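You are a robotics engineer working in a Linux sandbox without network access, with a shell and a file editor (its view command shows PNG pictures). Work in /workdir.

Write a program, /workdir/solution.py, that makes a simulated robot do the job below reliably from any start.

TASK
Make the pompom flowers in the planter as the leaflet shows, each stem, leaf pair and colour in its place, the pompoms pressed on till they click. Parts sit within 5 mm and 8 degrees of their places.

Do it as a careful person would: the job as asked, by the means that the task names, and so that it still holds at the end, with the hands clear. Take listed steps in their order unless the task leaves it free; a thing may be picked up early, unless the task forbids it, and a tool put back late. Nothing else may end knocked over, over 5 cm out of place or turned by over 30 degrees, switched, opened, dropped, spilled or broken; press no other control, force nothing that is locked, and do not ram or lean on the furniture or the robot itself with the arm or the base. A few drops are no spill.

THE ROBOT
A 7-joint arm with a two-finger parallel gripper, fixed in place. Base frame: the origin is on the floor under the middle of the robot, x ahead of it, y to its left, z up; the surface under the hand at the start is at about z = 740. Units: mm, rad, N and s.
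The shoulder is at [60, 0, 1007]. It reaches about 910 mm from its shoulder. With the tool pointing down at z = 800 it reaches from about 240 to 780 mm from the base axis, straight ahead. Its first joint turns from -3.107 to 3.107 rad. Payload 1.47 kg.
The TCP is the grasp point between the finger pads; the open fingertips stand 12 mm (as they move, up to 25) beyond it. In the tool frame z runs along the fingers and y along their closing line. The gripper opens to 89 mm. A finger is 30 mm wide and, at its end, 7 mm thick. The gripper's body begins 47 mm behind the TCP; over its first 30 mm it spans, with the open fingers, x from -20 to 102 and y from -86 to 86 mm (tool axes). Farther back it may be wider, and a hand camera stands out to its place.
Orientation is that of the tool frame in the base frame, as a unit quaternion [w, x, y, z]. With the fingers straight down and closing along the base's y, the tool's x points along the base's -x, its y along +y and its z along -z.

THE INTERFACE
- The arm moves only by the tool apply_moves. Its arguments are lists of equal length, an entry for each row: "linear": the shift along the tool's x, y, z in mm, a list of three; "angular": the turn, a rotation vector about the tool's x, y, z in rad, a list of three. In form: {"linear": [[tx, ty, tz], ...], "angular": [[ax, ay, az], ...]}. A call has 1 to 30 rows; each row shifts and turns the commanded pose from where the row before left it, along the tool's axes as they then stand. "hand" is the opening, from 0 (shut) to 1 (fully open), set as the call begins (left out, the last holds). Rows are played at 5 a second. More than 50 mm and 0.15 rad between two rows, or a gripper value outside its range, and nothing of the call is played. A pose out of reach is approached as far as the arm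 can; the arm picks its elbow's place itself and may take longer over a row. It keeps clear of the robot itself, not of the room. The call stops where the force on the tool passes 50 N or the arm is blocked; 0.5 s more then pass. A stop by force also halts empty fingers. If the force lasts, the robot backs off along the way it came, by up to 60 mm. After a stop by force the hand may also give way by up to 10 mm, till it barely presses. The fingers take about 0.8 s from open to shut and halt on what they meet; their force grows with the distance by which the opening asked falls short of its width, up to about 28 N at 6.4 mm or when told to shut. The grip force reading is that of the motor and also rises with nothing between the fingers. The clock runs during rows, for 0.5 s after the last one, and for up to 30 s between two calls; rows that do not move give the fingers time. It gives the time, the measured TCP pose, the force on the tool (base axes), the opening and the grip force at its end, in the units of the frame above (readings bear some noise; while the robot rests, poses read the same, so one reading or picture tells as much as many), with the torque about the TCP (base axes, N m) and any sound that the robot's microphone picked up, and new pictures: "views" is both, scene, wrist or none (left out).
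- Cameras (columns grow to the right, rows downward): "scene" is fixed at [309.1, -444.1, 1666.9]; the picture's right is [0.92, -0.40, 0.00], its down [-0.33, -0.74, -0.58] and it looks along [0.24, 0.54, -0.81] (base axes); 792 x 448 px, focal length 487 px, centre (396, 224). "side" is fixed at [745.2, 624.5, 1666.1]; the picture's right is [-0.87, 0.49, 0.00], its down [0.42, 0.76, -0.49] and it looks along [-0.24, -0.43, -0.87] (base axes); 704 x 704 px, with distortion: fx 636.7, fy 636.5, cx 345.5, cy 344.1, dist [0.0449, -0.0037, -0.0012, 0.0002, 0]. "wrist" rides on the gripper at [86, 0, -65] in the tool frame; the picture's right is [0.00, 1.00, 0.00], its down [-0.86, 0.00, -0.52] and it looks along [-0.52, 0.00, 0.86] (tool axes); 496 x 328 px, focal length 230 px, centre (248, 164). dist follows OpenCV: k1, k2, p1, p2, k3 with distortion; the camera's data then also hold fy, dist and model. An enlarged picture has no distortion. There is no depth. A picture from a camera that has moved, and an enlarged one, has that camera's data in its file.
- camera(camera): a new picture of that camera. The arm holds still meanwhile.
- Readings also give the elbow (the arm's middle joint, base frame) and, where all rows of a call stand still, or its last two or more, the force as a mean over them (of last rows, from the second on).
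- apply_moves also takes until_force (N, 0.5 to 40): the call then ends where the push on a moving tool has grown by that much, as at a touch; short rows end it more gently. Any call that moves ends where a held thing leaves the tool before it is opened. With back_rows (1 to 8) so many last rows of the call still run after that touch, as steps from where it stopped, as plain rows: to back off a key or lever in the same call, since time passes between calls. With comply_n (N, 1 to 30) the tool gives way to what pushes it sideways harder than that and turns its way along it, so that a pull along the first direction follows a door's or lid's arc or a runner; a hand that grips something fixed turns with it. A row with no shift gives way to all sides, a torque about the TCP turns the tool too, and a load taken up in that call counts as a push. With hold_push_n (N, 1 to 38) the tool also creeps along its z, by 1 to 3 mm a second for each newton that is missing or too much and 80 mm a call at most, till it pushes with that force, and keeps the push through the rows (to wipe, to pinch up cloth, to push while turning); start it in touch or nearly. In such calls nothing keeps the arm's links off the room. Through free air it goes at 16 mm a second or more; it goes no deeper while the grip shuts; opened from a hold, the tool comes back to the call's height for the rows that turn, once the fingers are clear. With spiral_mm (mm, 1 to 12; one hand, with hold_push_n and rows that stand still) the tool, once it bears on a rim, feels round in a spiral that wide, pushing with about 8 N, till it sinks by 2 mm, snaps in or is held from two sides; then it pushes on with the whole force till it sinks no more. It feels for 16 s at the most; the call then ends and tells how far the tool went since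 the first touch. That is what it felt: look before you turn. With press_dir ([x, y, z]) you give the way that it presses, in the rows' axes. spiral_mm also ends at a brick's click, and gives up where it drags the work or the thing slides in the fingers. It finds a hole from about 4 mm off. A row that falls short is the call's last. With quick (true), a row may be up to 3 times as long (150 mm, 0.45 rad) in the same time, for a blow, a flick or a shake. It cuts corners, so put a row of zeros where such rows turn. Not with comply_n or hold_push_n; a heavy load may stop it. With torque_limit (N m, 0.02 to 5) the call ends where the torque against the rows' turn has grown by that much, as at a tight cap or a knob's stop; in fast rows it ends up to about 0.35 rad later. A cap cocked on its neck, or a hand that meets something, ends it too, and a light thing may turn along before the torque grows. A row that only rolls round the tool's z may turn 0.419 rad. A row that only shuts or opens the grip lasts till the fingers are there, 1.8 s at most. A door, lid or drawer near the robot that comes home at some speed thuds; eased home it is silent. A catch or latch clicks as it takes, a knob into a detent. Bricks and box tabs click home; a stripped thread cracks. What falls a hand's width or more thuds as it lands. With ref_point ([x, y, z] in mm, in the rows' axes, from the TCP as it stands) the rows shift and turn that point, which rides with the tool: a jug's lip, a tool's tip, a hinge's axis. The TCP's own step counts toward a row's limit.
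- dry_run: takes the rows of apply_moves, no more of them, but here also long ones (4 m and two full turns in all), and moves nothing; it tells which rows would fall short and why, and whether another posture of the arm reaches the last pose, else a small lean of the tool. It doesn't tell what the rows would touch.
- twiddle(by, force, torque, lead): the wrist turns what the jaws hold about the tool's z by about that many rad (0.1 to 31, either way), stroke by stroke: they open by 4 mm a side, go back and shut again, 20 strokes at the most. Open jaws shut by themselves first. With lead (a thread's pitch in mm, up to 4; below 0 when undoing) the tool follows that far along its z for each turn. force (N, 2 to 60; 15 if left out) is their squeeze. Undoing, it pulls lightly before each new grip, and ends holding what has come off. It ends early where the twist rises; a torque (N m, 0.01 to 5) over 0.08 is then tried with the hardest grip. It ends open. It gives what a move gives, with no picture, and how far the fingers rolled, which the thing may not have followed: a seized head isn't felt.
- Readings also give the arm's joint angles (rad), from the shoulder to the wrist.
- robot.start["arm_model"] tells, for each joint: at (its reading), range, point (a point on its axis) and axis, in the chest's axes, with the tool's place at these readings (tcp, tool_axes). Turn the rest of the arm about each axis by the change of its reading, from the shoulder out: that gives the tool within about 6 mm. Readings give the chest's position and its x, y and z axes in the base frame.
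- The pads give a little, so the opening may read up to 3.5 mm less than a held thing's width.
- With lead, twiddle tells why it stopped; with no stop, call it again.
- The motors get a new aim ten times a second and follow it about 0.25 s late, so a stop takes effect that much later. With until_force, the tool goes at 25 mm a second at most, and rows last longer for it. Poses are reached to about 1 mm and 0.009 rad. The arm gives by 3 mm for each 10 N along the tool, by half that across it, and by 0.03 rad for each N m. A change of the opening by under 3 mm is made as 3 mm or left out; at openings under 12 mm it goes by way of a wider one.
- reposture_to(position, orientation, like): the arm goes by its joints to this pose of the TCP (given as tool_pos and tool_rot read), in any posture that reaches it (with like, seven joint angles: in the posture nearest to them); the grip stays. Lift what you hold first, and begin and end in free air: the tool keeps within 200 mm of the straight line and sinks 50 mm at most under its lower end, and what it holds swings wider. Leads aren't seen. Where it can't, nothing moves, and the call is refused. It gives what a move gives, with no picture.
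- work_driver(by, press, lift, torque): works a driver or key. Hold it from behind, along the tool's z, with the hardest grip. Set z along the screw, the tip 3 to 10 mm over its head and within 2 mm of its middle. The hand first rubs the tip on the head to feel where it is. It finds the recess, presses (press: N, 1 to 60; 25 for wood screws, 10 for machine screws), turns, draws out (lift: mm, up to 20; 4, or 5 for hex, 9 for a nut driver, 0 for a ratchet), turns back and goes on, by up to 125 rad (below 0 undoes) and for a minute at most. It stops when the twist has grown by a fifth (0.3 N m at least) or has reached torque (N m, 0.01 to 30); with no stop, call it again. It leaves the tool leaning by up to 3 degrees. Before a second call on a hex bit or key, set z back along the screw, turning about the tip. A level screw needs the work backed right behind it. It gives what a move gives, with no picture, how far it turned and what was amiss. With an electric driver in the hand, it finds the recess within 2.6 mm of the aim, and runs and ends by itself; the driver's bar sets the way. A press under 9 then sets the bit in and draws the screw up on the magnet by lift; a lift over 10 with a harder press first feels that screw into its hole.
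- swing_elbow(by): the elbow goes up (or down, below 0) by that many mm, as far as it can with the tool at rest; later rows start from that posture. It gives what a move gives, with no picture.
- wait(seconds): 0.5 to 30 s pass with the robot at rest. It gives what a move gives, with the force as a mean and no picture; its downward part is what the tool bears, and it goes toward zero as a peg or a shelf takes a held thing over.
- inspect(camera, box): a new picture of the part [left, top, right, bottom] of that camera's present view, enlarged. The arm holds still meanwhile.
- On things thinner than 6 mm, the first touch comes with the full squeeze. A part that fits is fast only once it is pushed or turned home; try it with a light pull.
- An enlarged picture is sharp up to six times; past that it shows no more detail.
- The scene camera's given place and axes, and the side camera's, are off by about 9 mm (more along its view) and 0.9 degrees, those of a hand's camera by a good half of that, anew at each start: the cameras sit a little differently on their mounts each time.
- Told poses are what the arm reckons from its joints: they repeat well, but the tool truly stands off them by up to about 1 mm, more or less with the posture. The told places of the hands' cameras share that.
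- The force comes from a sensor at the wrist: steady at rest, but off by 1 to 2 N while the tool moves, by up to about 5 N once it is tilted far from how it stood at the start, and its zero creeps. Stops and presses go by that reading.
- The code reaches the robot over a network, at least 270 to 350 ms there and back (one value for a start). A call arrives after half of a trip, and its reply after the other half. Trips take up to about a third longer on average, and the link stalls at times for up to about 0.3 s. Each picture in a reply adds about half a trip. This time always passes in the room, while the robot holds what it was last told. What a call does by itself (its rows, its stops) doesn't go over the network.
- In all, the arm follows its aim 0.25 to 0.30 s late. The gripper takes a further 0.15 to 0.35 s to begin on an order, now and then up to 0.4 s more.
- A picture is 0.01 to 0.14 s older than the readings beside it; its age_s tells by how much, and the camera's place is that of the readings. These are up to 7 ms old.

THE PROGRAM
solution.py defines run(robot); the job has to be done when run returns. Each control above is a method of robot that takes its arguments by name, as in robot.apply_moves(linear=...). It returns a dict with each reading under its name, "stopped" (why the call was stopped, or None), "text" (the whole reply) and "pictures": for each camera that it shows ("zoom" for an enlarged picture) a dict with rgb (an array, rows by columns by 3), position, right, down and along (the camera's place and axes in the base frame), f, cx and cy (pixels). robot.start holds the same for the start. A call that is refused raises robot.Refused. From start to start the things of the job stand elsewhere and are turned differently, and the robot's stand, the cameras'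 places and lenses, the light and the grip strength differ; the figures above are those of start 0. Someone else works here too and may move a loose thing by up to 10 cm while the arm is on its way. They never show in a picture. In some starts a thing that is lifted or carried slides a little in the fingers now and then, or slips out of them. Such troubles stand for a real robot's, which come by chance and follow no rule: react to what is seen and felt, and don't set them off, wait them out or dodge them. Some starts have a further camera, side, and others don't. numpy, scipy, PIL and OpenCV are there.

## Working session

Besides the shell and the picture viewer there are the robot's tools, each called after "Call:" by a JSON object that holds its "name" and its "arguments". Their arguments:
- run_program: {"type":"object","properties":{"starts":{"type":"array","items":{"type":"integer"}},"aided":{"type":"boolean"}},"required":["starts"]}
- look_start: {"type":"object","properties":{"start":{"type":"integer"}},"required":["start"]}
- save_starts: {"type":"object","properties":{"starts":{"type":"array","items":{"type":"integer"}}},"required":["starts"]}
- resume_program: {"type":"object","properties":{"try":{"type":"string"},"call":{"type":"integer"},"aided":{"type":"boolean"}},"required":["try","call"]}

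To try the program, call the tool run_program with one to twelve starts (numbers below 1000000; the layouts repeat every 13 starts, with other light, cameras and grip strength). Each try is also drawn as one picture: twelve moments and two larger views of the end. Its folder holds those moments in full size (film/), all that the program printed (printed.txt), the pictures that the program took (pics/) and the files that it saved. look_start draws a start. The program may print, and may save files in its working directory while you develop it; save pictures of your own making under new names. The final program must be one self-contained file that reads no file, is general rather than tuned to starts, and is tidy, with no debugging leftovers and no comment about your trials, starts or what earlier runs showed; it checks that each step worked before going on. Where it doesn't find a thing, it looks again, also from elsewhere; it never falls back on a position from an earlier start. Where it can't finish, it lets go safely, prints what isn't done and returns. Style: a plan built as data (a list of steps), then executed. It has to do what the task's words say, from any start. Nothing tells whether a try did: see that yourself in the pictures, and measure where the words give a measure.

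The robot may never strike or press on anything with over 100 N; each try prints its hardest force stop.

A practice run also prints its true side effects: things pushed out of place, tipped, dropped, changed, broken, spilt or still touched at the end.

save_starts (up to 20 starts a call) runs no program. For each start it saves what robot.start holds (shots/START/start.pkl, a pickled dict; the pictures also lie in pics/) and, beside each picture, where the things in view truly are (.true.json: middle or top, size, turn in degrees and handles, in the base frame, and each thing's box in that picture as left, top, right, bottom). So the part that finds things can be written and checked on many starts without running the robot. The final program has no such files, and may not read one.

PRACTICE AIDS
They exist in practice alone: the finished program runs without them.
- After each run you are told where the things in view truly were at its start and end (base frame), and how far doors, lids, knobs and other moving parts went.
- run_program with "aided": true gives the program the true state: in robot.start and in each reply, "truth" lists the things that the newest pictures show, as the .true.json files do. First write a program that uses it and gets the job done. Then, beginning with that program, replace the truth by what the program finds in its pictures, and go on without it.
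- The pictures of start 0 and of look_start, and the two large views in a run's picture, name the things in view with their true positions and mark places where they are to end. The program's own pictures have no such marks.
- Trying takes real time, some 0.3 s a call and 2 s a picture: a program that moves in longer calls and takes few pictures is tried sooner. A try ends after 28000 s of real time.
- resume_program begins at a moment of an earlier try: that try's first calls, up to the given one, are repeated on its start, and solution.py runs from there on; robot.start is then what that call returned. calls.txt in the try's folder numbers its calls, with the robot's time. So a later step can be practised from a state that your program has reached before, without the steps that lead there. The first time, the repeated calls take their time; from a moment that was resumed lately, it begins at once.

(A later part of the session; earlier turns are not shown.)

```bash
cd /workdir; ls; wc -l src/*; cat mk.sh; cat src/p1_geometry.py src/p2_arm.py src/p3_kit.py
```

```text
dev_collect.py
dev_common.py
dev_exp1.py
dev_exp2.py
dev_exp3.py
dev_leaflet.py
dev_log.py
e1.py
e2.py
e3.py
e4.py
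e5.py
e6.py
ed.py
explore_head.py
lg.sh
lib.py
mk.sh
mont.py
pics
pomp.pkl
res.py
rp.py
runs
shots
solution.py
src
start0
t1.py
t10.py
t11.py
t12.py
t13.py
t14.py
t15.py
t16.py
t17.py
t18.py
t2.py
t20.py
t21.py
t22.py
t23.py
t24.py
t25.py
t26.py
t27.py
t28.py
t29.py
t3.py
t30.py
t31.py
t32.py
t33.py
t4.py
t5.py
t6.py
t7.py
t8.py
t9.py
v
   262 src/p1_geometry.py
   319 src/p2_arm.py
   240 src/p3_kit.py
    90 src/p4_fitting.py
   331 src/p5_finding.py
   341 src/p6_scene.py
   169 src/p7_planning.py
   141 src/p8_hand.py
   246 src/p9_build.py
  2139 total
#!/bin/bash
# mk.sh [dev files]: builds solution.py
cd /workdir; cat src/p*.py "$@" > solution.py; python -c "import solution" && python -m pyflakes solution.py 2>/dev/null | head
"""Builds the pompom flowers of the leaflet in the planter.

Everything is found with the hand camera, which is first calibrated on the planter's holes.
Units are mm, rad and N; poses are 4 x 4 matrices in the base frame unless said otherwise.
"""
from collections import Counter
from dataclasses import dataclass, replace
from functools import cache, cached_property
from itertools import accumulate, combinations, product

import cv2
import numpy as np
from scipy import ndimage
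from scipy.optimize import least_squares
from scipy.spatial.transform import Rotation

# ---------------------------------------------------------------- geometry

X, Y, UP = np.eye(3)
DEG = np.pi / 180


def unit(v):
    v = np.asarray(v, float)
    return v / np.linalg.norm(v, axis=-1, keepdims=True)


def norm(v):
    return np.linalg.norm(v, axis=-1)


def turn(rotvec):
    return Rotation.from_rotvec(rotvec).as_matrix()


def rotvec(R):
    return Rotation.from_matrix(R).as_rotvec()


def angle_between(a, b):
    return np.arccos(np.clip(np.sum(unit(a) * unit(b), axis=-1), -1, 1))


def wrap(angle, period=2 * np.pi):
    return (angle + period / 2) % period - period / 2


def heading(angle):
    angle = np.asarray(angle, float)
    return np.stack([np.cos(angle), np.sin(angle), 0 * angle], axis=-1)


def azimuth(v):
    v = np.asarray(v, float)
    return np.arctan2(v[..., 1], v[..., 0])


def pose(R=np.eye(3), p=(0, 0, 0)):
    R, p = np.asarray(R, float), np.asarray(p, float)
    T = np.zeros(np.broadcast_shapes(R.shape[:-2], p.shape[:-1]) + (4, 4))
    T[..., :3, :3], T[..., :3, 3], T[..., 3, 3] = R, p, 1
    return T


def inv(T):
    return np.linalg.inv(T)


def apply(T, points):
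    """Points (n x 3, or one) carried by one pose or by each of several."""
    points = np.asarray(points, float)
    if points.ndim == 1:
        return T[..., :3, :3] @ points + T[..., :3, 3]
    return points @ np.swapaxes(T[..., :3, :3], -1, -2) + T[..., None, :3, 3]


def shifted(T, by):
    T = T.copy()
    T[..., :3, 3] += by
    return T


def nudged(T, step):
    """T shifted by step[:3] and turned about its own origin by step[3:], both in outer axes."""
    return pose(turn(step[3:6]) @ T[:3, :3], T[:3, 3] + step[:3])


def swing(a, b):
    """The least turn that takes direction a to direction b."""
    axis = np.cross(unit(a), unit(b))
    if norm(axis) < 1e-9:
        axis = np.cross(a, X if abs(unit(a)[0]) < 0.9 else Y)
    return turn(unit(axis) * angle_between(a, b))


def axes_along(z):
    """Axes for a round part that points along z, with x level."""
    x = unit(np.cross(z, UP)) if abs(z[2]) < 0.99999 else X
    return np.array([x, np.cross(z, x), z]).T


def between(A, B, count):
    """count poses on the straight way from A (left out) to B."""
    s = np.arange(1, count + 1)[:, None] / count
    R = A[:3, :3] @ turn(s * rotvec(A[:3, :3].T @ B[:3, :3]))
    return pose(R, A[:3, 3] + s * (B[:3, 3] - A[:3, 3]))


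def hand_down(spin, lean=(0, 0, 0)):
    """Tool axes with the fingers down and the camera's side towards azimuth spin, then leant."""
    return turn(lean) @ turn(np.multiply.outer(spin, UP)) @ np.diag([1.0, -1.0, -1.0])


class Trouble(Exception):
    """An attempt went wrong; the text says how."""


# ---------------------------------------------------------------- the arm's kinematics

class Kinematics:
    """Forward and inverse kinematics, for many postures at once."""

    def __init__(self, start):
        model = start["arm_model"]
        self.at = np.array(model["at"])
        self.points = np.array(model["point"]) + start["chest position"]
        self.axes = unit(model["axis"])
        axes = Rotation.from_matrix(np.array(model["tool_axes"]).T).as_matrix()
        self.tool = pose(axes, np.add(model["tcp"], start["chest position"]))
        self.shoulder = self.points[0]
        # Postures are kept off the joints' ends, the stretched elbow and the overturned wrist.
        self.low = np.array([-2.4, -1.7, -1.6, 0.52, -2.0, -0.3, -2.8])
        self.high = np.array([2.4, 1.75, 1.6, 2.85, 2.0, 2.75, 2.8])

    def forward(self, q):
        """Tool poses, and each joint's point and axis."""
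        q = np.atleast_2d(q)
        T = pose(p=np.zeros((len(q), 3)))
        points, axes = [], []
        for j in range(7):
            points.append(apply(T, self.points[j]))
            axes.append(T[:, :3, :3] @ self.axes[j])
            R = turn(np.outer(q[:, j] - self.at[j], self.axes[j]))
            T = T @ pose(R, self.points[j] - R @ self.points[j])
        return T @ self.tool, np.stack(points, 1), np.stack(axes, 1)

    def inverse(self, targets, seed=None):
        """Elbow-up postures for the target poses, and which of them are good."""
        targets = targets.reshape(-1, 4, 4)
        if seed is None:
            bearing = azimuth(apply(targets, [0, 0, -200]) - self.shoulder)
            q = np.tile([0, 0.3, 0, 1.6, 0, 1.25, 0.0], (len(targets), 1))
            upright = targets[:, :3, 0] - targets[:, :3, 2] * (
                targets[:, 2, 0] / (targets[:, 2, 2] - 1.001))[:, None]
            q[:, 0], q[:, 6] = bearing, wrap(bearing - azimuth(upright))
        else:
            q = np.broadcast_to(seed, (len(targets), 7)).copy()
        for _ in range(22):
            T, points, axes = self.forward(q)
            miss = np.hstack([(targets[:, :3, 3] - T[:, :3, 3]) / 300,
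                              rotvec(targets[:, :3, :3] @ np.swapaxes(T[:, :3, :3], 1, 2))])
            J = np.concatenate([np.cross(axes, T[:, None, :3, 3] - points) / 300, axes], 2)
            J_t, J = J, np.swapaxes(J, 1, 2)
            rest = np.zeros_like(q)
            rest[:, 2] = -0.3 * q[:, 2]
            rhs = miss[..., None] - J @ rest[..., None]
            step = (J_t @ np.linalg.solve(J @ J_t + 1e-3 * np.eye(6), rhs))[..., 0] + rest
            q += step / np.maximum(1, np.abs(step).max(1, keepdims=True) / 0.4)
            q[:, 3] = np.maximum(q[:, 3], 0.45)
        if seed is None:
            q[:, 6] = wrap(q[:, 6])
        return q, (norm(miss) < 0.004) & self.allowed(q)

    def allowed(self, q):
        return np.all((q > self.low) & (q < self.high), axis=-1)

    def balls(self, q):
        """Centres and radii of balls that cover the wrist and the forearm."""
        _, points, axes = self.forward(q)
        elbow, wrist, flange = points[:, 3], points[:, 5], points[:, 6]
        knuckle = flange - 90 * axes[:, 6]
        centres = [flange - 40 * axes[:, 6], knuckle, wrist, (wrist + knuckle) / 2]
        centres += [wrist + s * (elbow - wrist) for s in (0.2, 0.4, 0.6, 0.8, 1.0)]
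        return np.stack(centres, 1), np.array([50, 60, 80, 80, 75, 75, 80, 90, 100.0])


# ---------------------------------------------------------------- shapes, for keeping clear

FULL_OPEN = 89.0


def fingertip(opening):
    """How far the fingertips stand beyond the TCP at an opening."""
    return np.sqrt(55.0 ** 2 - (35.5 - (FULL_OPEN - opening) / 2) ** 2) - 30.0


def grid(xs, ys, zs, radius):
    return np.stack(np.meshgrid(xs, ys, zs, [radius]), -1).reshape(-1, 4)


def finger_balls(opening):
    """Balls (x, y, z, radius; tool frame) over both fingers."""
    y, tip = opening / 2, fingertip(opening)
    across = np.linspace(-14.5, 14.5, 7)
    one = np.vstack([grid(across, [y + 1, y + 6], [tip - 1], 1),
                     grid(across, [y + 3.5], tip - np.array([6, 12, 19, 26, 33]), 3.5),
                     grid([-5, 5], [y + 8], tip - np.array([12, 20, 28, 36]), 4.5)])
    return np.vstack([one, one * [1, -1, 1, 1]])


def body_balls(opening):
    """Balls over the fingers' links, the gripper's body and the camera, with some room to spare."""
    y, tip = opening / 2, fingertip(opening)
    link = np.vstack([grid([-8, 8], [y + 8], [tip - 43], 11), grid([-7, 7], [y + 24], [tip - 58], 13),
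                      grid([0], [y + 33], [tip - 73], 16), grid([0], [y + 18], [tip - 90], 16)])
    return np.vstack([
        link, link * [1, -1, 1, 1],
        grid([-12, 0, 12], np.linspace(-42, 42, 7), [-57], 14),
        grid([-10, 10], np.linspace(-36, 36, 5), [-80], 22),
        grid([-7, 7], [-26, 0, 26], [-108, -138], 34), grid([0], [0], [-175], 58),
        grid([-41], [0], [-96, -113], 22),
        [[89, 0, -72, 24], [70, 0, -92, 14], [55, 0, -108, 14]]])


def hand_balls(opening):
    return np.vstack([finger_balls(opening), body_balls(opening)])


def balls_in_view(opening):
    """Those of the hand's balls that its camera may see."""
    balls = hand_balls(opening)
    return balls[balls[:, 2] > -50]


@dataclass
class Solid:
    """A box with rounded edges: a ball, a rod or a slab, by its sizes."""
    pose: np.ndarray
    half: tuple
    radius: float = 0.0

    @property
    def corners(self):
        return apply(self.pose, grid(*np.outer(np.add(self.half, self.radius), [-1, 1]), 0)[:, :3])

    def distance(self, points):
        outside = np.abs((points - self.pose[:3, 3]) @ self.pose[:3, :3]) - self.half
        return norm(np.maximum(outside, 0)) + np.minimum(outside.max(-1), 0) - self.radius


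def clearance(poses, balls, solids, enough=30.0):
    """For each pose, the least gap (up to enough) between the balls that ride on it and the solids."""
    poses = poses.reshape(-1, 4, 4)
    gaps = np.full(len(poses), float(enough))
    middle = (balls[:, :3].min(0) + balls[:, :3].max(0)) / 2
    extent = (norm(balls[:, :3] - middle) + balls[:, 3]).max()
    centres, middles = apply(poses, balls[:, :3]), apply(poses, middle)
    for solid in solids:
        near = solid.distance(middles) < extent + gaps
        if near.any():
            gaps[near] = np.minimum(gaps[near], (solid.distance(centres[near]) - balls[:, 3]).min(1))
    return gaps


# ---------------------------------------------------------------- moving the arm

TABLE = 740.0
SKY = 950.0     # no part of the kit stands higher
NO_LOAD = np.zeros((0, 4))
STILL = {"linear": [[0, 0, 0]], "angular": [[0, 0, 0]]}


class Arm:
    """Moves the tool. Every move is reckoned from the pose last read."""

    def __init__(self, robot, obstacles):
        self.robot, self.obstacles = robot, obstacles
        self.kinematics = Kinematics(robot.start)
        self.load = NO_LOAD
        self.snaps = 0
        self.note(robot.start)

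    def note(self, reply):
        w, x, y, z = reply["tool_rot"]
        self.pose = pose(Rotation.from_quat([x, y, z, w]).as_matrix(), reply["tool_pos"])
        self.joints = np.array(reply["joint angles"])
        self.opening = reply["opening"]
        self.snaps += any(line.startswith("heard") and ("snap" in line or "click" in line)
                          for line in reply["text"].splitlines())
        return reply

    def play(self, path, **options):
        """Runs through the poses of path, a row each, till a call is stopped."""
        steps = inv(np.concatenate([self.pose[None], path[:-1]])) @ path
        for part in np.array_split(steps, -(-len(steps) // 30)):
            reply = self.note(self.robot.apply_moves(
                linear=part[:, :3, 3].tolist(), angular=rotvec(part[:, :3, :3]).tolist(), **options))
            if reply["stopped"]:
                break
        return reply

    def line(self, target, step=30.0, **options):
        gap = inv(self.pose) @ target
        rows = np.ceil(max(norm(gap[:3, 3]) / step, norm(rotvec(gap[:3, :3])) / 0.13, 1))
        return self.play(between(self.pose, target, int(rows)), **options)

    def shift(self, by, step=30.0, **options):
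        return self.line(shifted(self.pose, by), step, **options)

    def jaws(self, opening):
        """Drives the fingers to an opening and gives the one they come to."""
        self.note(self.robot.apply_moves(hand=float(np.clip(opening / FULL_OPEN, 0, 1)), **STILL))
        for _ in range(4):
            before = self.opening
            self.note(self.robot.apply_moves(**STILL))
            if abs(self.opening - before) < 0.3:
                break
        return self.opening

    def gaps(self, poses, postures, opening=None, solids=None, enough=60.0):
        """The room left round hand, load and forearm at each pose."""
        solids = self.obstacles() if solids is None else solids
        balls = np.vstack([hand_balls(self.opening if opening is None else opening), self.load])
        return np.minimum(clearance(poses, balls, solids, enough), self.forearm_gaps(postures, solids))

    def forearm_gaps(self, postures, solids):
        centres, radii = self.kinematics.balls(postures)
        return np.min([(solid.distance(centres) - radii).min(1) for solid in solids], axis=0)

    def lowest(self, poses):
        """The height of the lowest point of hand and load at each pose."""
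        balls = np.vstack([hand_balls(self.opening), self.load])
        return (apply(poses, balls[:, :3])[..., 2] - balls[:, 3]).min(-1)

    def climb(self, T, q, height):
        """Poses and postures from T straight up to that height, drawing in as far as need be."""
        inward = -unit((T[:3, 3] - self.kinematics.shoulder) * [1, 1, 0])
        lift = max(0.0, height - T[2, 3]) * UP
        tops = np.array([shifted(T, lift + pull * inward) for pull in (0, 30, 60, 100, 150, 220, -60, -120)])
        postures, good = self.kinematics.inverse(tops, q)
        top, posture = (tops[good.argmax()], postures[good.argmax()]) if good.any() else (T, q)
        rows = int(norm((top - T)[:3, 3]) / 30 + 0.9)
        return np.concatenate([T[None], between(T, top, max(rows, 1))[:rows]]), np.linspace(q, posture, rows + 1)

    def crossing(self, a, b):
        """Poses and postures, a row apart, between two postures on the straight way in joint space."""
        probe = self.kinematics.forward(np.linspace(a, b, 13))[0]
        steps = inv(probe[:-1]) @ probe[1:]
        rows = 12 * max(norm(steps[:, :3, 3]).max() / 40, norm(rotvec(steps[:, :3, :3])).max() / 0.125)
        postures = np.linspace(a, b, int(rows) + 3)[1:-1]
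        return self.kinematics.forward(postures)[0], postures

    def way_to(self, target):
        """Poses that lead to the target with room to spare: over everything, unless it is near."""
< truncated lines 431-554 >
... is None else inside & (sample(self.blind, pixels) < 0.5)

    def hidden(self, points, solids):
        """Which of the points lie in or behind one of the solids."""
        towards = unit(self.place - points)
        way = points + np.multiply.outer([0, 12, 28, 50, 80, 120], towards)
        return np.any([np.zeros(way.shape[1:-1], bool)] + [solid.distance(way).min(0) < 0 for solid in solids], 0)

    def blot(self, balls):
        """A mask of the balls (base frame) as this picture would show them."""
        mask = np.zeros(self.rgb.shape[:2], np.float32)
        balls = balls[(balls[:, :3] - self.place) @ self.pose[:3, 2] > 30]
        for pixel, radius in zip(self.project(balls[:, :3]), balls[:, 3] * self.scale(balls[:, :3])):
            cv2.circle(mask, tuple(int(round(v)) for v in pixel), int(radius + 1), 1, -1)
        return mask

    def without(self, things, margin):
        """This view, blind also where it would show the things."""
        balls = [carried(thing.pose, thing.kind.balls + [0, 0, 0, margin]) for thing in things]
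        return replace(self, blind=np.maximum(self.blind, self.blot(np.vstack([NO_LOAD] + balls))))


def from_above(azimuths, elevations):
    """Directions that rise by each of the elevations towards each of the azimuths."""
    return np.vstack([heading(np.atleast_1d(azimuths)) * np.cos(e) + UP * np.sin(e) for e in np.atleast_1d(elevations)])


class Eye:
    """The hand camera: where to take it for a look, and its enlarged pictures."""

    def __init__(self, arm):
        self.arm = arm
        self.correction = np.eye(4)
        self.lens = View.of(arm.robot.camera(camera="wrist")["pictures"]["wrist"])
        self.told_mount = inv(arm.pose) @ self.lens.told

    @property
    def mount(self):
        """The camera's pose in the tool frame."""
        return self.told_mount @ self.correction

    def in_the_way(self):
        return np.vstack([balls_in_view(self.arm.opening), self.arm.load])

    def view_of(self, picture):
        view = View.of(picture, self.correction)
        view.blind = view.blot(carried(self.arm.pose, self.in_the_way() + [0, 0, 0, 2]))
        return view

    def picture(self):
        return self.view_of(self.arm.robot.camera(camera="wrist")["pictures"]["wrist"])

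    def close_up(self, points, border):
        """An enlarged picture that shows the points with border mm round them."""
        points, lens = np.atleast_2d(points), replace(self.lens, pose=self.arm.pose @ self.mount)
        pixels, spare = lens.project(points) + 0.5, border * lens.scale(points)[:, None]
        low, high = np.clip([(pixels - spare).min(0), (pixels + spare).max(0)], 0, lens.size)
        size = lens.size * np.clip(((high - low) / lens.size).max(), 1 / 6, 1)
        corner = np.clip((low + high - size) / 2, 0, lens.size - size)
        box = np.r_[corner, corner + size].round().astype(int).tolist()
        return self.view_of(self.arm.robot.inspect(camera="wrist", box=box)["pictures"]["zoom"])

    def sees(self, points, radius, balls):
        """Which of the points are in the picture and clear of the balls (all in the tool frame)."""
        seen = apply(inv(self.mount), points)
        size = radius / norm(seen)
        flat = seen[:, :2] / np.maximum(seen[:, 2:], 1.0)
        balls = carried(inv(self.mount), balls)
        apart = np.arccos(np.clip(unit(seen) @ unit(balls[:, :3]).T, -1, 1)) - balls[:, 3] / norm(balls[:, :3])
        inside = np.all(np.abs(flat) < self.lens.centre / self.lens.f - 1.25 * size[:, None], 1)
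        return inside & (apart.min(1) > size + 0.03)

    def viewpoint(self, point, radius, places, blockers=(), solids=None, axes=None):
        """The tool pose nearest at hand that puts the camera at one of the places, with a free view
        of the ball at point, room to the solids and, if given, one of those axes. None if there is none."""
        arm, mount = self.arm, self.mount
        ways = np.linspace(point + radius * unit(places - point), places, 40)
        room = np.linspace(min(0.7 * radius, 20), 2, 40)[:, None]
        places = places[np.all([np.ones(len(places))] + [(s.distance(ways) > room).all(0) for s in blockers], 0)]
        if axes is None:
            outward = np.cross(unit((point - arm.kinematics.shoulder) * [1, 1, 0]), UP)
            across = np.cross(UP, outward)
            leans = [0 * UP, 0.3 * outward, 0.6 * outward, -0.4 * outward, 0.45 * across, -0.45 * across]
            axes = np.concatenate([hand_down(np.arange(0, 360, 20) * DEG, lean) for lean in leans])
        tools = pose(axes[None], places[:, None] - axes @ mount[:3, 3]).reshape(-1, 4, 4)
        tools = tools[self.sees(apply(inv(tools), point), radius, self.in_the_way())]
        if not len(tools):
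            return None
        postures, good = arm.kinematics.inverse(tools)
        askew = angle_between((tools @ mount)[:, :3, 2], point - (tools @ mount)[:, :3, 3])
        cost = np.abs(postures - arm.joints) @ [2, 2, 1, 1, 1, 1, 0.6] + 1.5 * askew
        order = np.flatnonzero(good)[np.argsort(cost[good])]
        for batch in np.array_split(order, len(order) // 25 + 1):
            if len(batch) and (roomy := arm.gaps(tools[batch], postures[batch], solids=solids) > 22).any():
                return tools[batch[roomy.argmax()]]
        return None

    def look(self, point, radius, places, **options):
        """Goes and takes an enlarged picture of the ball at point; None if it can't be seen so."""
        target = self.viewpoint(point, radius, places, **options)
        if target is None:
            return None
        self.arm.travel(target)
        return self.close_up(point, radius)


# ---------------------------------------------------------------- the kit's shapes

HOLE_PITCH, HOLE_DEPTH, HOLE_RADIUS = 62.0, 24.0, 5.3
PLANTER_HEIGHT = 50.0
POMPOM_RADIUS, FLUFF_RADIUS = 20.7, 22.6    # as felt and as seen
SOCKET_DEPTH = 13.7     # also the length of a stem's tip
CLICK_STROKE = 2.0


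def lathe(profile):
    """Points on a body of revolution about z, given as (radius, height) pairs."""
    ring = heading(np.arange(24) * 15 * DEG)
    return np.vstack([radius * ring + z * UP for radius, z in profile])


def globe(count):
    """Directions spread evenly all round."""
    k = np.arange(count)
    z = 1 - (2 * k + 1) / count
    return heading(2.39996 * k) * np.sqrt(1 - z * z)[:, None] + z[:, None] * UP


def block(half, centre):
    return Solid(pose(p=centre), half)


def rod(x, y, low, high, radius):
    return Solid(pose(p=[x, y, (low + high) / 2]), (0, 0, max(0, (high - low) / 2 - radius)), radius)


@dataclass(eq=False)
class Kind:
    """A kind of thing, in its own frame: z is up once it is in its place."""
    name: str
    solids: list        # what the hand keeps clear of
    pieces: list        # convex point sets that make its outline
    balls: np.ndarray = None    # what cover it when it is carried
    length: float = 0.0
    shoulder: float = 0.0

    @cached_property
    def points(self):
        return np.vstack(self.pieces)

    @cached_property
    def middle(self):
        return (self.points.min(0) + self.points.max(0)) / 2

    @cached_property
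    def radius(self):
        return norm(self.points - self.middle).max()


@dataclass(eq=False)
class Thing:
    kind: Kind
    pose: np.ndarray
    doubt: float = 6.0  # how far off the pose may be

    @property
    def centre(self):
        return apply(self.pose, self.kind.middle)

    @property
    def points(self):
        return apply(self.pose, self.kind.points)

    @property
    def tilt(self):
        return angle_between(self.pose[:3, 2], UP)

    @property
    def solids(self):
        return [Solid(self.pose @ solid.pose, solid.half, solid.radius) for solid in self.kind.solids]

    def distance(self, points):
        return np.min([solid.distance(points) for solid in self.solids], axis=0)


def stem_kind(name, length, shoulder):
    """A stem stands on its origin: a thick foot up to the shoulder, a shaft, and a thin tip."""
    neck = length - SOCKET_DEPTH
    pieces = [lathe([(4.0, 0), (4.9, 0.9), (4.9, shoulder)]), lathe([(3.9, shoulder), (3.9, neck)]),
              lathe([(2.95, neck), (2.95, length - 1.2), (1.8, length)])]
    solids = [rod(0, 0, 0, shoulder + 3, 5), rod(0, 0, shoulder - 4, length + 1, 4)]
    balls = grid([0], [0], np.linspace(5, length - 4, 20), 5)
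    return Kind(name, solids, pieces, balls, length, shoulder)


def leaf_kind():
    """A leaf pair stands on its hub; the two blades rise along x and -x."""
    hub = lathe([(7.0, 0), (8.1, 1.5), (8.5, 2.6), (8.5, 11.4), (8.1, 12.5), (7.0, 14)])
    root = pose(turn(-0.49 * Y), [8.36, 0, 6.47])
    widths = zip([0, 2, 4.2, 7, 9.8, 13.2, 16.8, 20.4, 24.4, 28], [2.5, 4.6, 6.3, 7.7, 8.4, 8.3, 7.2, 5.4, 2.7, 0])
    blade = np.vstack([grid([x], [-y, y], [-1.4, 1.4], 0)[:, :3] for x, y in widths])
    roots = [root, pose(turn(np.pi * UP)) @ root]
    solids = [Solid(pose(p=[0, 0, 7]), (3, 3, 1.5), 5.5)]
    solids += [Solid(T @ pose(p=[x, 0, 0]), half, 1.4) for T in roots
               for x, half in ((11, (8, 7, 0)), (23, (3.6, 2.5, 0)))]
    balls = [[0, 0, 7, 8]] + [[side * x, 0, z, r] for side in (1, -1)
                              for x, z, r in ((15, 10, 7), (23, 14, 7), (31, 18.5, 3))]
    return Kind("leaf pair", solids, [hub] + [apply(T, blade) for T in roots], np.array(balls), 14.0)


def pompom_kind(colour):
    """A pompom's origin is the mouth of its socket, which points down."""
    middle = 20.0 * UP
    return Kind(colour + " pompom", [Solid(pose(p=middle), (0, 0, 0), POMPOM_RADIUS)],
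                [middle + FLUFF_RADIUS * globe(900)], np.array([[*middle, FLUFF_RADIUS]]), 40.7)


def board_kind(name, pegs, rails=()):
    slab = block((105, 145, 3), [0, 0, 3])
    solids = [slab, *rails]
    for x, y in pegs:
        solids += [Solid(pose(p=[x, y, 9.5]), (1.5, 1.5, 0), 4.7), rod(x, y, 8, 21, 2.8)]
    return Kind(name, solids, [slab.corners])


def planter_kind():
    """The planter's origin is the middle of its top; its row of holes runs along x. It tapers downward."""
    top, bottom = block((155, 41, 0), [0, 0, 0]), block((148.5, 34.5, 0), [0, 0, -PLANTER_HEIGHT])
    body = block((155, 41, PLANTER_HEIGHT / 2), [0, 0, -PLANTER_HEIGHT / 2])
    return Kind("planter", [body], [np.vstack([top.corners, bottom.corners])])


def leaflet_kind():
    """The leaflet's origin is the middle of its lower edge; it leans back towards x."""
    stand = Solid(pose(turn(27 * DEG * Y)) @ pose(p=[85, 0, 150]), (88, 214, 153))
    return Kind("leaflet", [stand], [stand.corners])


SHORT, MEDIUM, LONG = STEMS = (stem_kind("short stem", 89.3, 45.0), stem_kind("medium stem", 122.3, 58.5),
                               stem_kind("long stem", 155.3, 71.5))
LEAF = leaf_kind()
BLUE, PINK, RED, ORANGE, YELLOW = POMPOMS = tuple(map(pompom_kind, ("blue", "pink", "red", "orange", "yellow")))
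PLANTER, LEAFLET = planter_kind(), leaflet_kind()
PEGS = {"stem board": [(-42, y) for y in (-105, -35, 35, 105)],
        "pompom board": [(50, -95), (50, 0), (50, 95), (-50, -95), (-50, 60)]}
BOARDS = (board_kind("stem board", PEGS["stem board"], [block((14, 128, 11), [60, 0, 17])]),
          board_kind("pompom board", PEGS["pompom board"]))


# ---------------------------------------------------------------- the leaflet's plan

@dataclass(eq=False)
class Step:
    """Puts a part in its place. Holes count from -2, at the left end of the row, to 2."""
    kind: Kind
    hole: int
    yaw: float = 0.0    # of a leaf pair: degrees from the row, anticlockwise seen from above

    def __str__(self):
        return f"{self.kind.name} at hole {self.hole + 3}"

    @property
    def stem(self):
        """The step that plants this flower's stem."""
        return next(step for step in PLAN if step.hole == self.hole and step.kind in STEMS)

    @property
    def stroke(self):
        """How far the part goes into its hole, or over its stem's end."""
        stem = self.stem.kind
        return HOLE_DEPTH if self.kind in STEMS else stem.length - stem.shoulder if self.kind is LEAF else SOCKET_DEPTH

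    @property
    def place(self):
        """The part's pose in the planter's frame."""
        entry = 0.0 if self.kind in STEMS else self.stem.kind.length - HOLE_DEPTH
        return pose(turn(self.yaw * DEG * UP), [HOLE_PITCH * self.hole, 0, entry - self.stroke])


PANELS = [
    [Step(SHORT, 0)],
    [Step(MEDIUM, -2), Step(MEDIUM, 2)],
    [Step(LONG, -1), Step(LONG, 1)],
    [Step(LEAF, -2, 35), Step(LEAF, 2, 35), Step(LEAF, -1, -35), Step(LEAF, 1, -35)],
    [Step(BLUE, 0)],
    [Step(YELLOW, -2), Step(ORANGE, 2)],
    [Step(PINK, -1), Step(RED, 1)],
]
PLAN = [step for panel in PANELS for step in panel]


# ---------------------------------------------------------------- the kit's colours

# Log red/green and log blue/green, less those of the table.
TINTS = {BLUE: (-0.46, 0.81), PINK: (0.84, 0.46), RED: (1.8, 0.35), ORANGE: (0.86, -1.08), YELLOW: (0.42, -1.58)}


def chroma(rgb):
    logs = np.log(rgb + 4)
    return logs[..., ::2] - logs[..., 1:2]


class Palette:
    """Tells things by their colour against the table's, which takes out the camera's cast."""

    def __init__(self, views):
        self.table_chroma = np.median(np.vstack([chroma(view.smooth)[:200, 100:400].reshape(-1, 2)
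                                                 for view in views]), axis=0)

    def tint(self, rgb):
        return chroma(rgb) - self.table_chroma

    def green(self, view):
        return (self.tint(view.smooth).max(-1) < -0.17).astype(np.float32)

    def vivid(self, view):
        """Pompoms: strong colours other than green and brown."""
        red, blue = np.moveaxis(self.tint(view.smooth), -1, 0)
        mask = (blue > 0.42) | (red > 0.3) & ((blue > 0.25) | (red - blue > 1.1)) | (red > 0) & (blue < -0.75)
        return (mask & (view.smooth.max(-1) > 14)).astype(np.float32)

    def table(self, view):
        return (np.abs(self.tint(view.smooth).sum(-1)) < 0.1).astype(np.float32)

    def plain(self, view):
        """White and wooden things. Sunlight makes white look warm, but also bright."""
        red, blue = np.moveaxis(self.tint(view.smooth), -1, 0)
        light, table = view.smooth.mean(-1), self.table(view) > 0
        bright = light > 1.4 * np.median(light[table] if table.any() else light)
        plain = (red + blue > 0.1) & (self.vivid(view) == 0)
        warm = red - blue > 0.2 + 0.15 * bright
        return (plain & ~warm).astype(np.float32), (plain & warm).astype(np.float32)

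    def white(self, view):
        return self.plain(view)[0]

    def wood(self, view):
        return self.plain(view)[1]

    def pompom_of(self, rgb):
        """The kind of pompom that has this mean colour."""
        tint = complex(*self.tint(rgb))
        ratios = {kind: np.log(tint / complex(*known)) for kind, known in TINTS.items()}
        return min(ratios, key=lambda kind: np.hypot(ratios[kind].real / 2, ratios[kind].imag))
```

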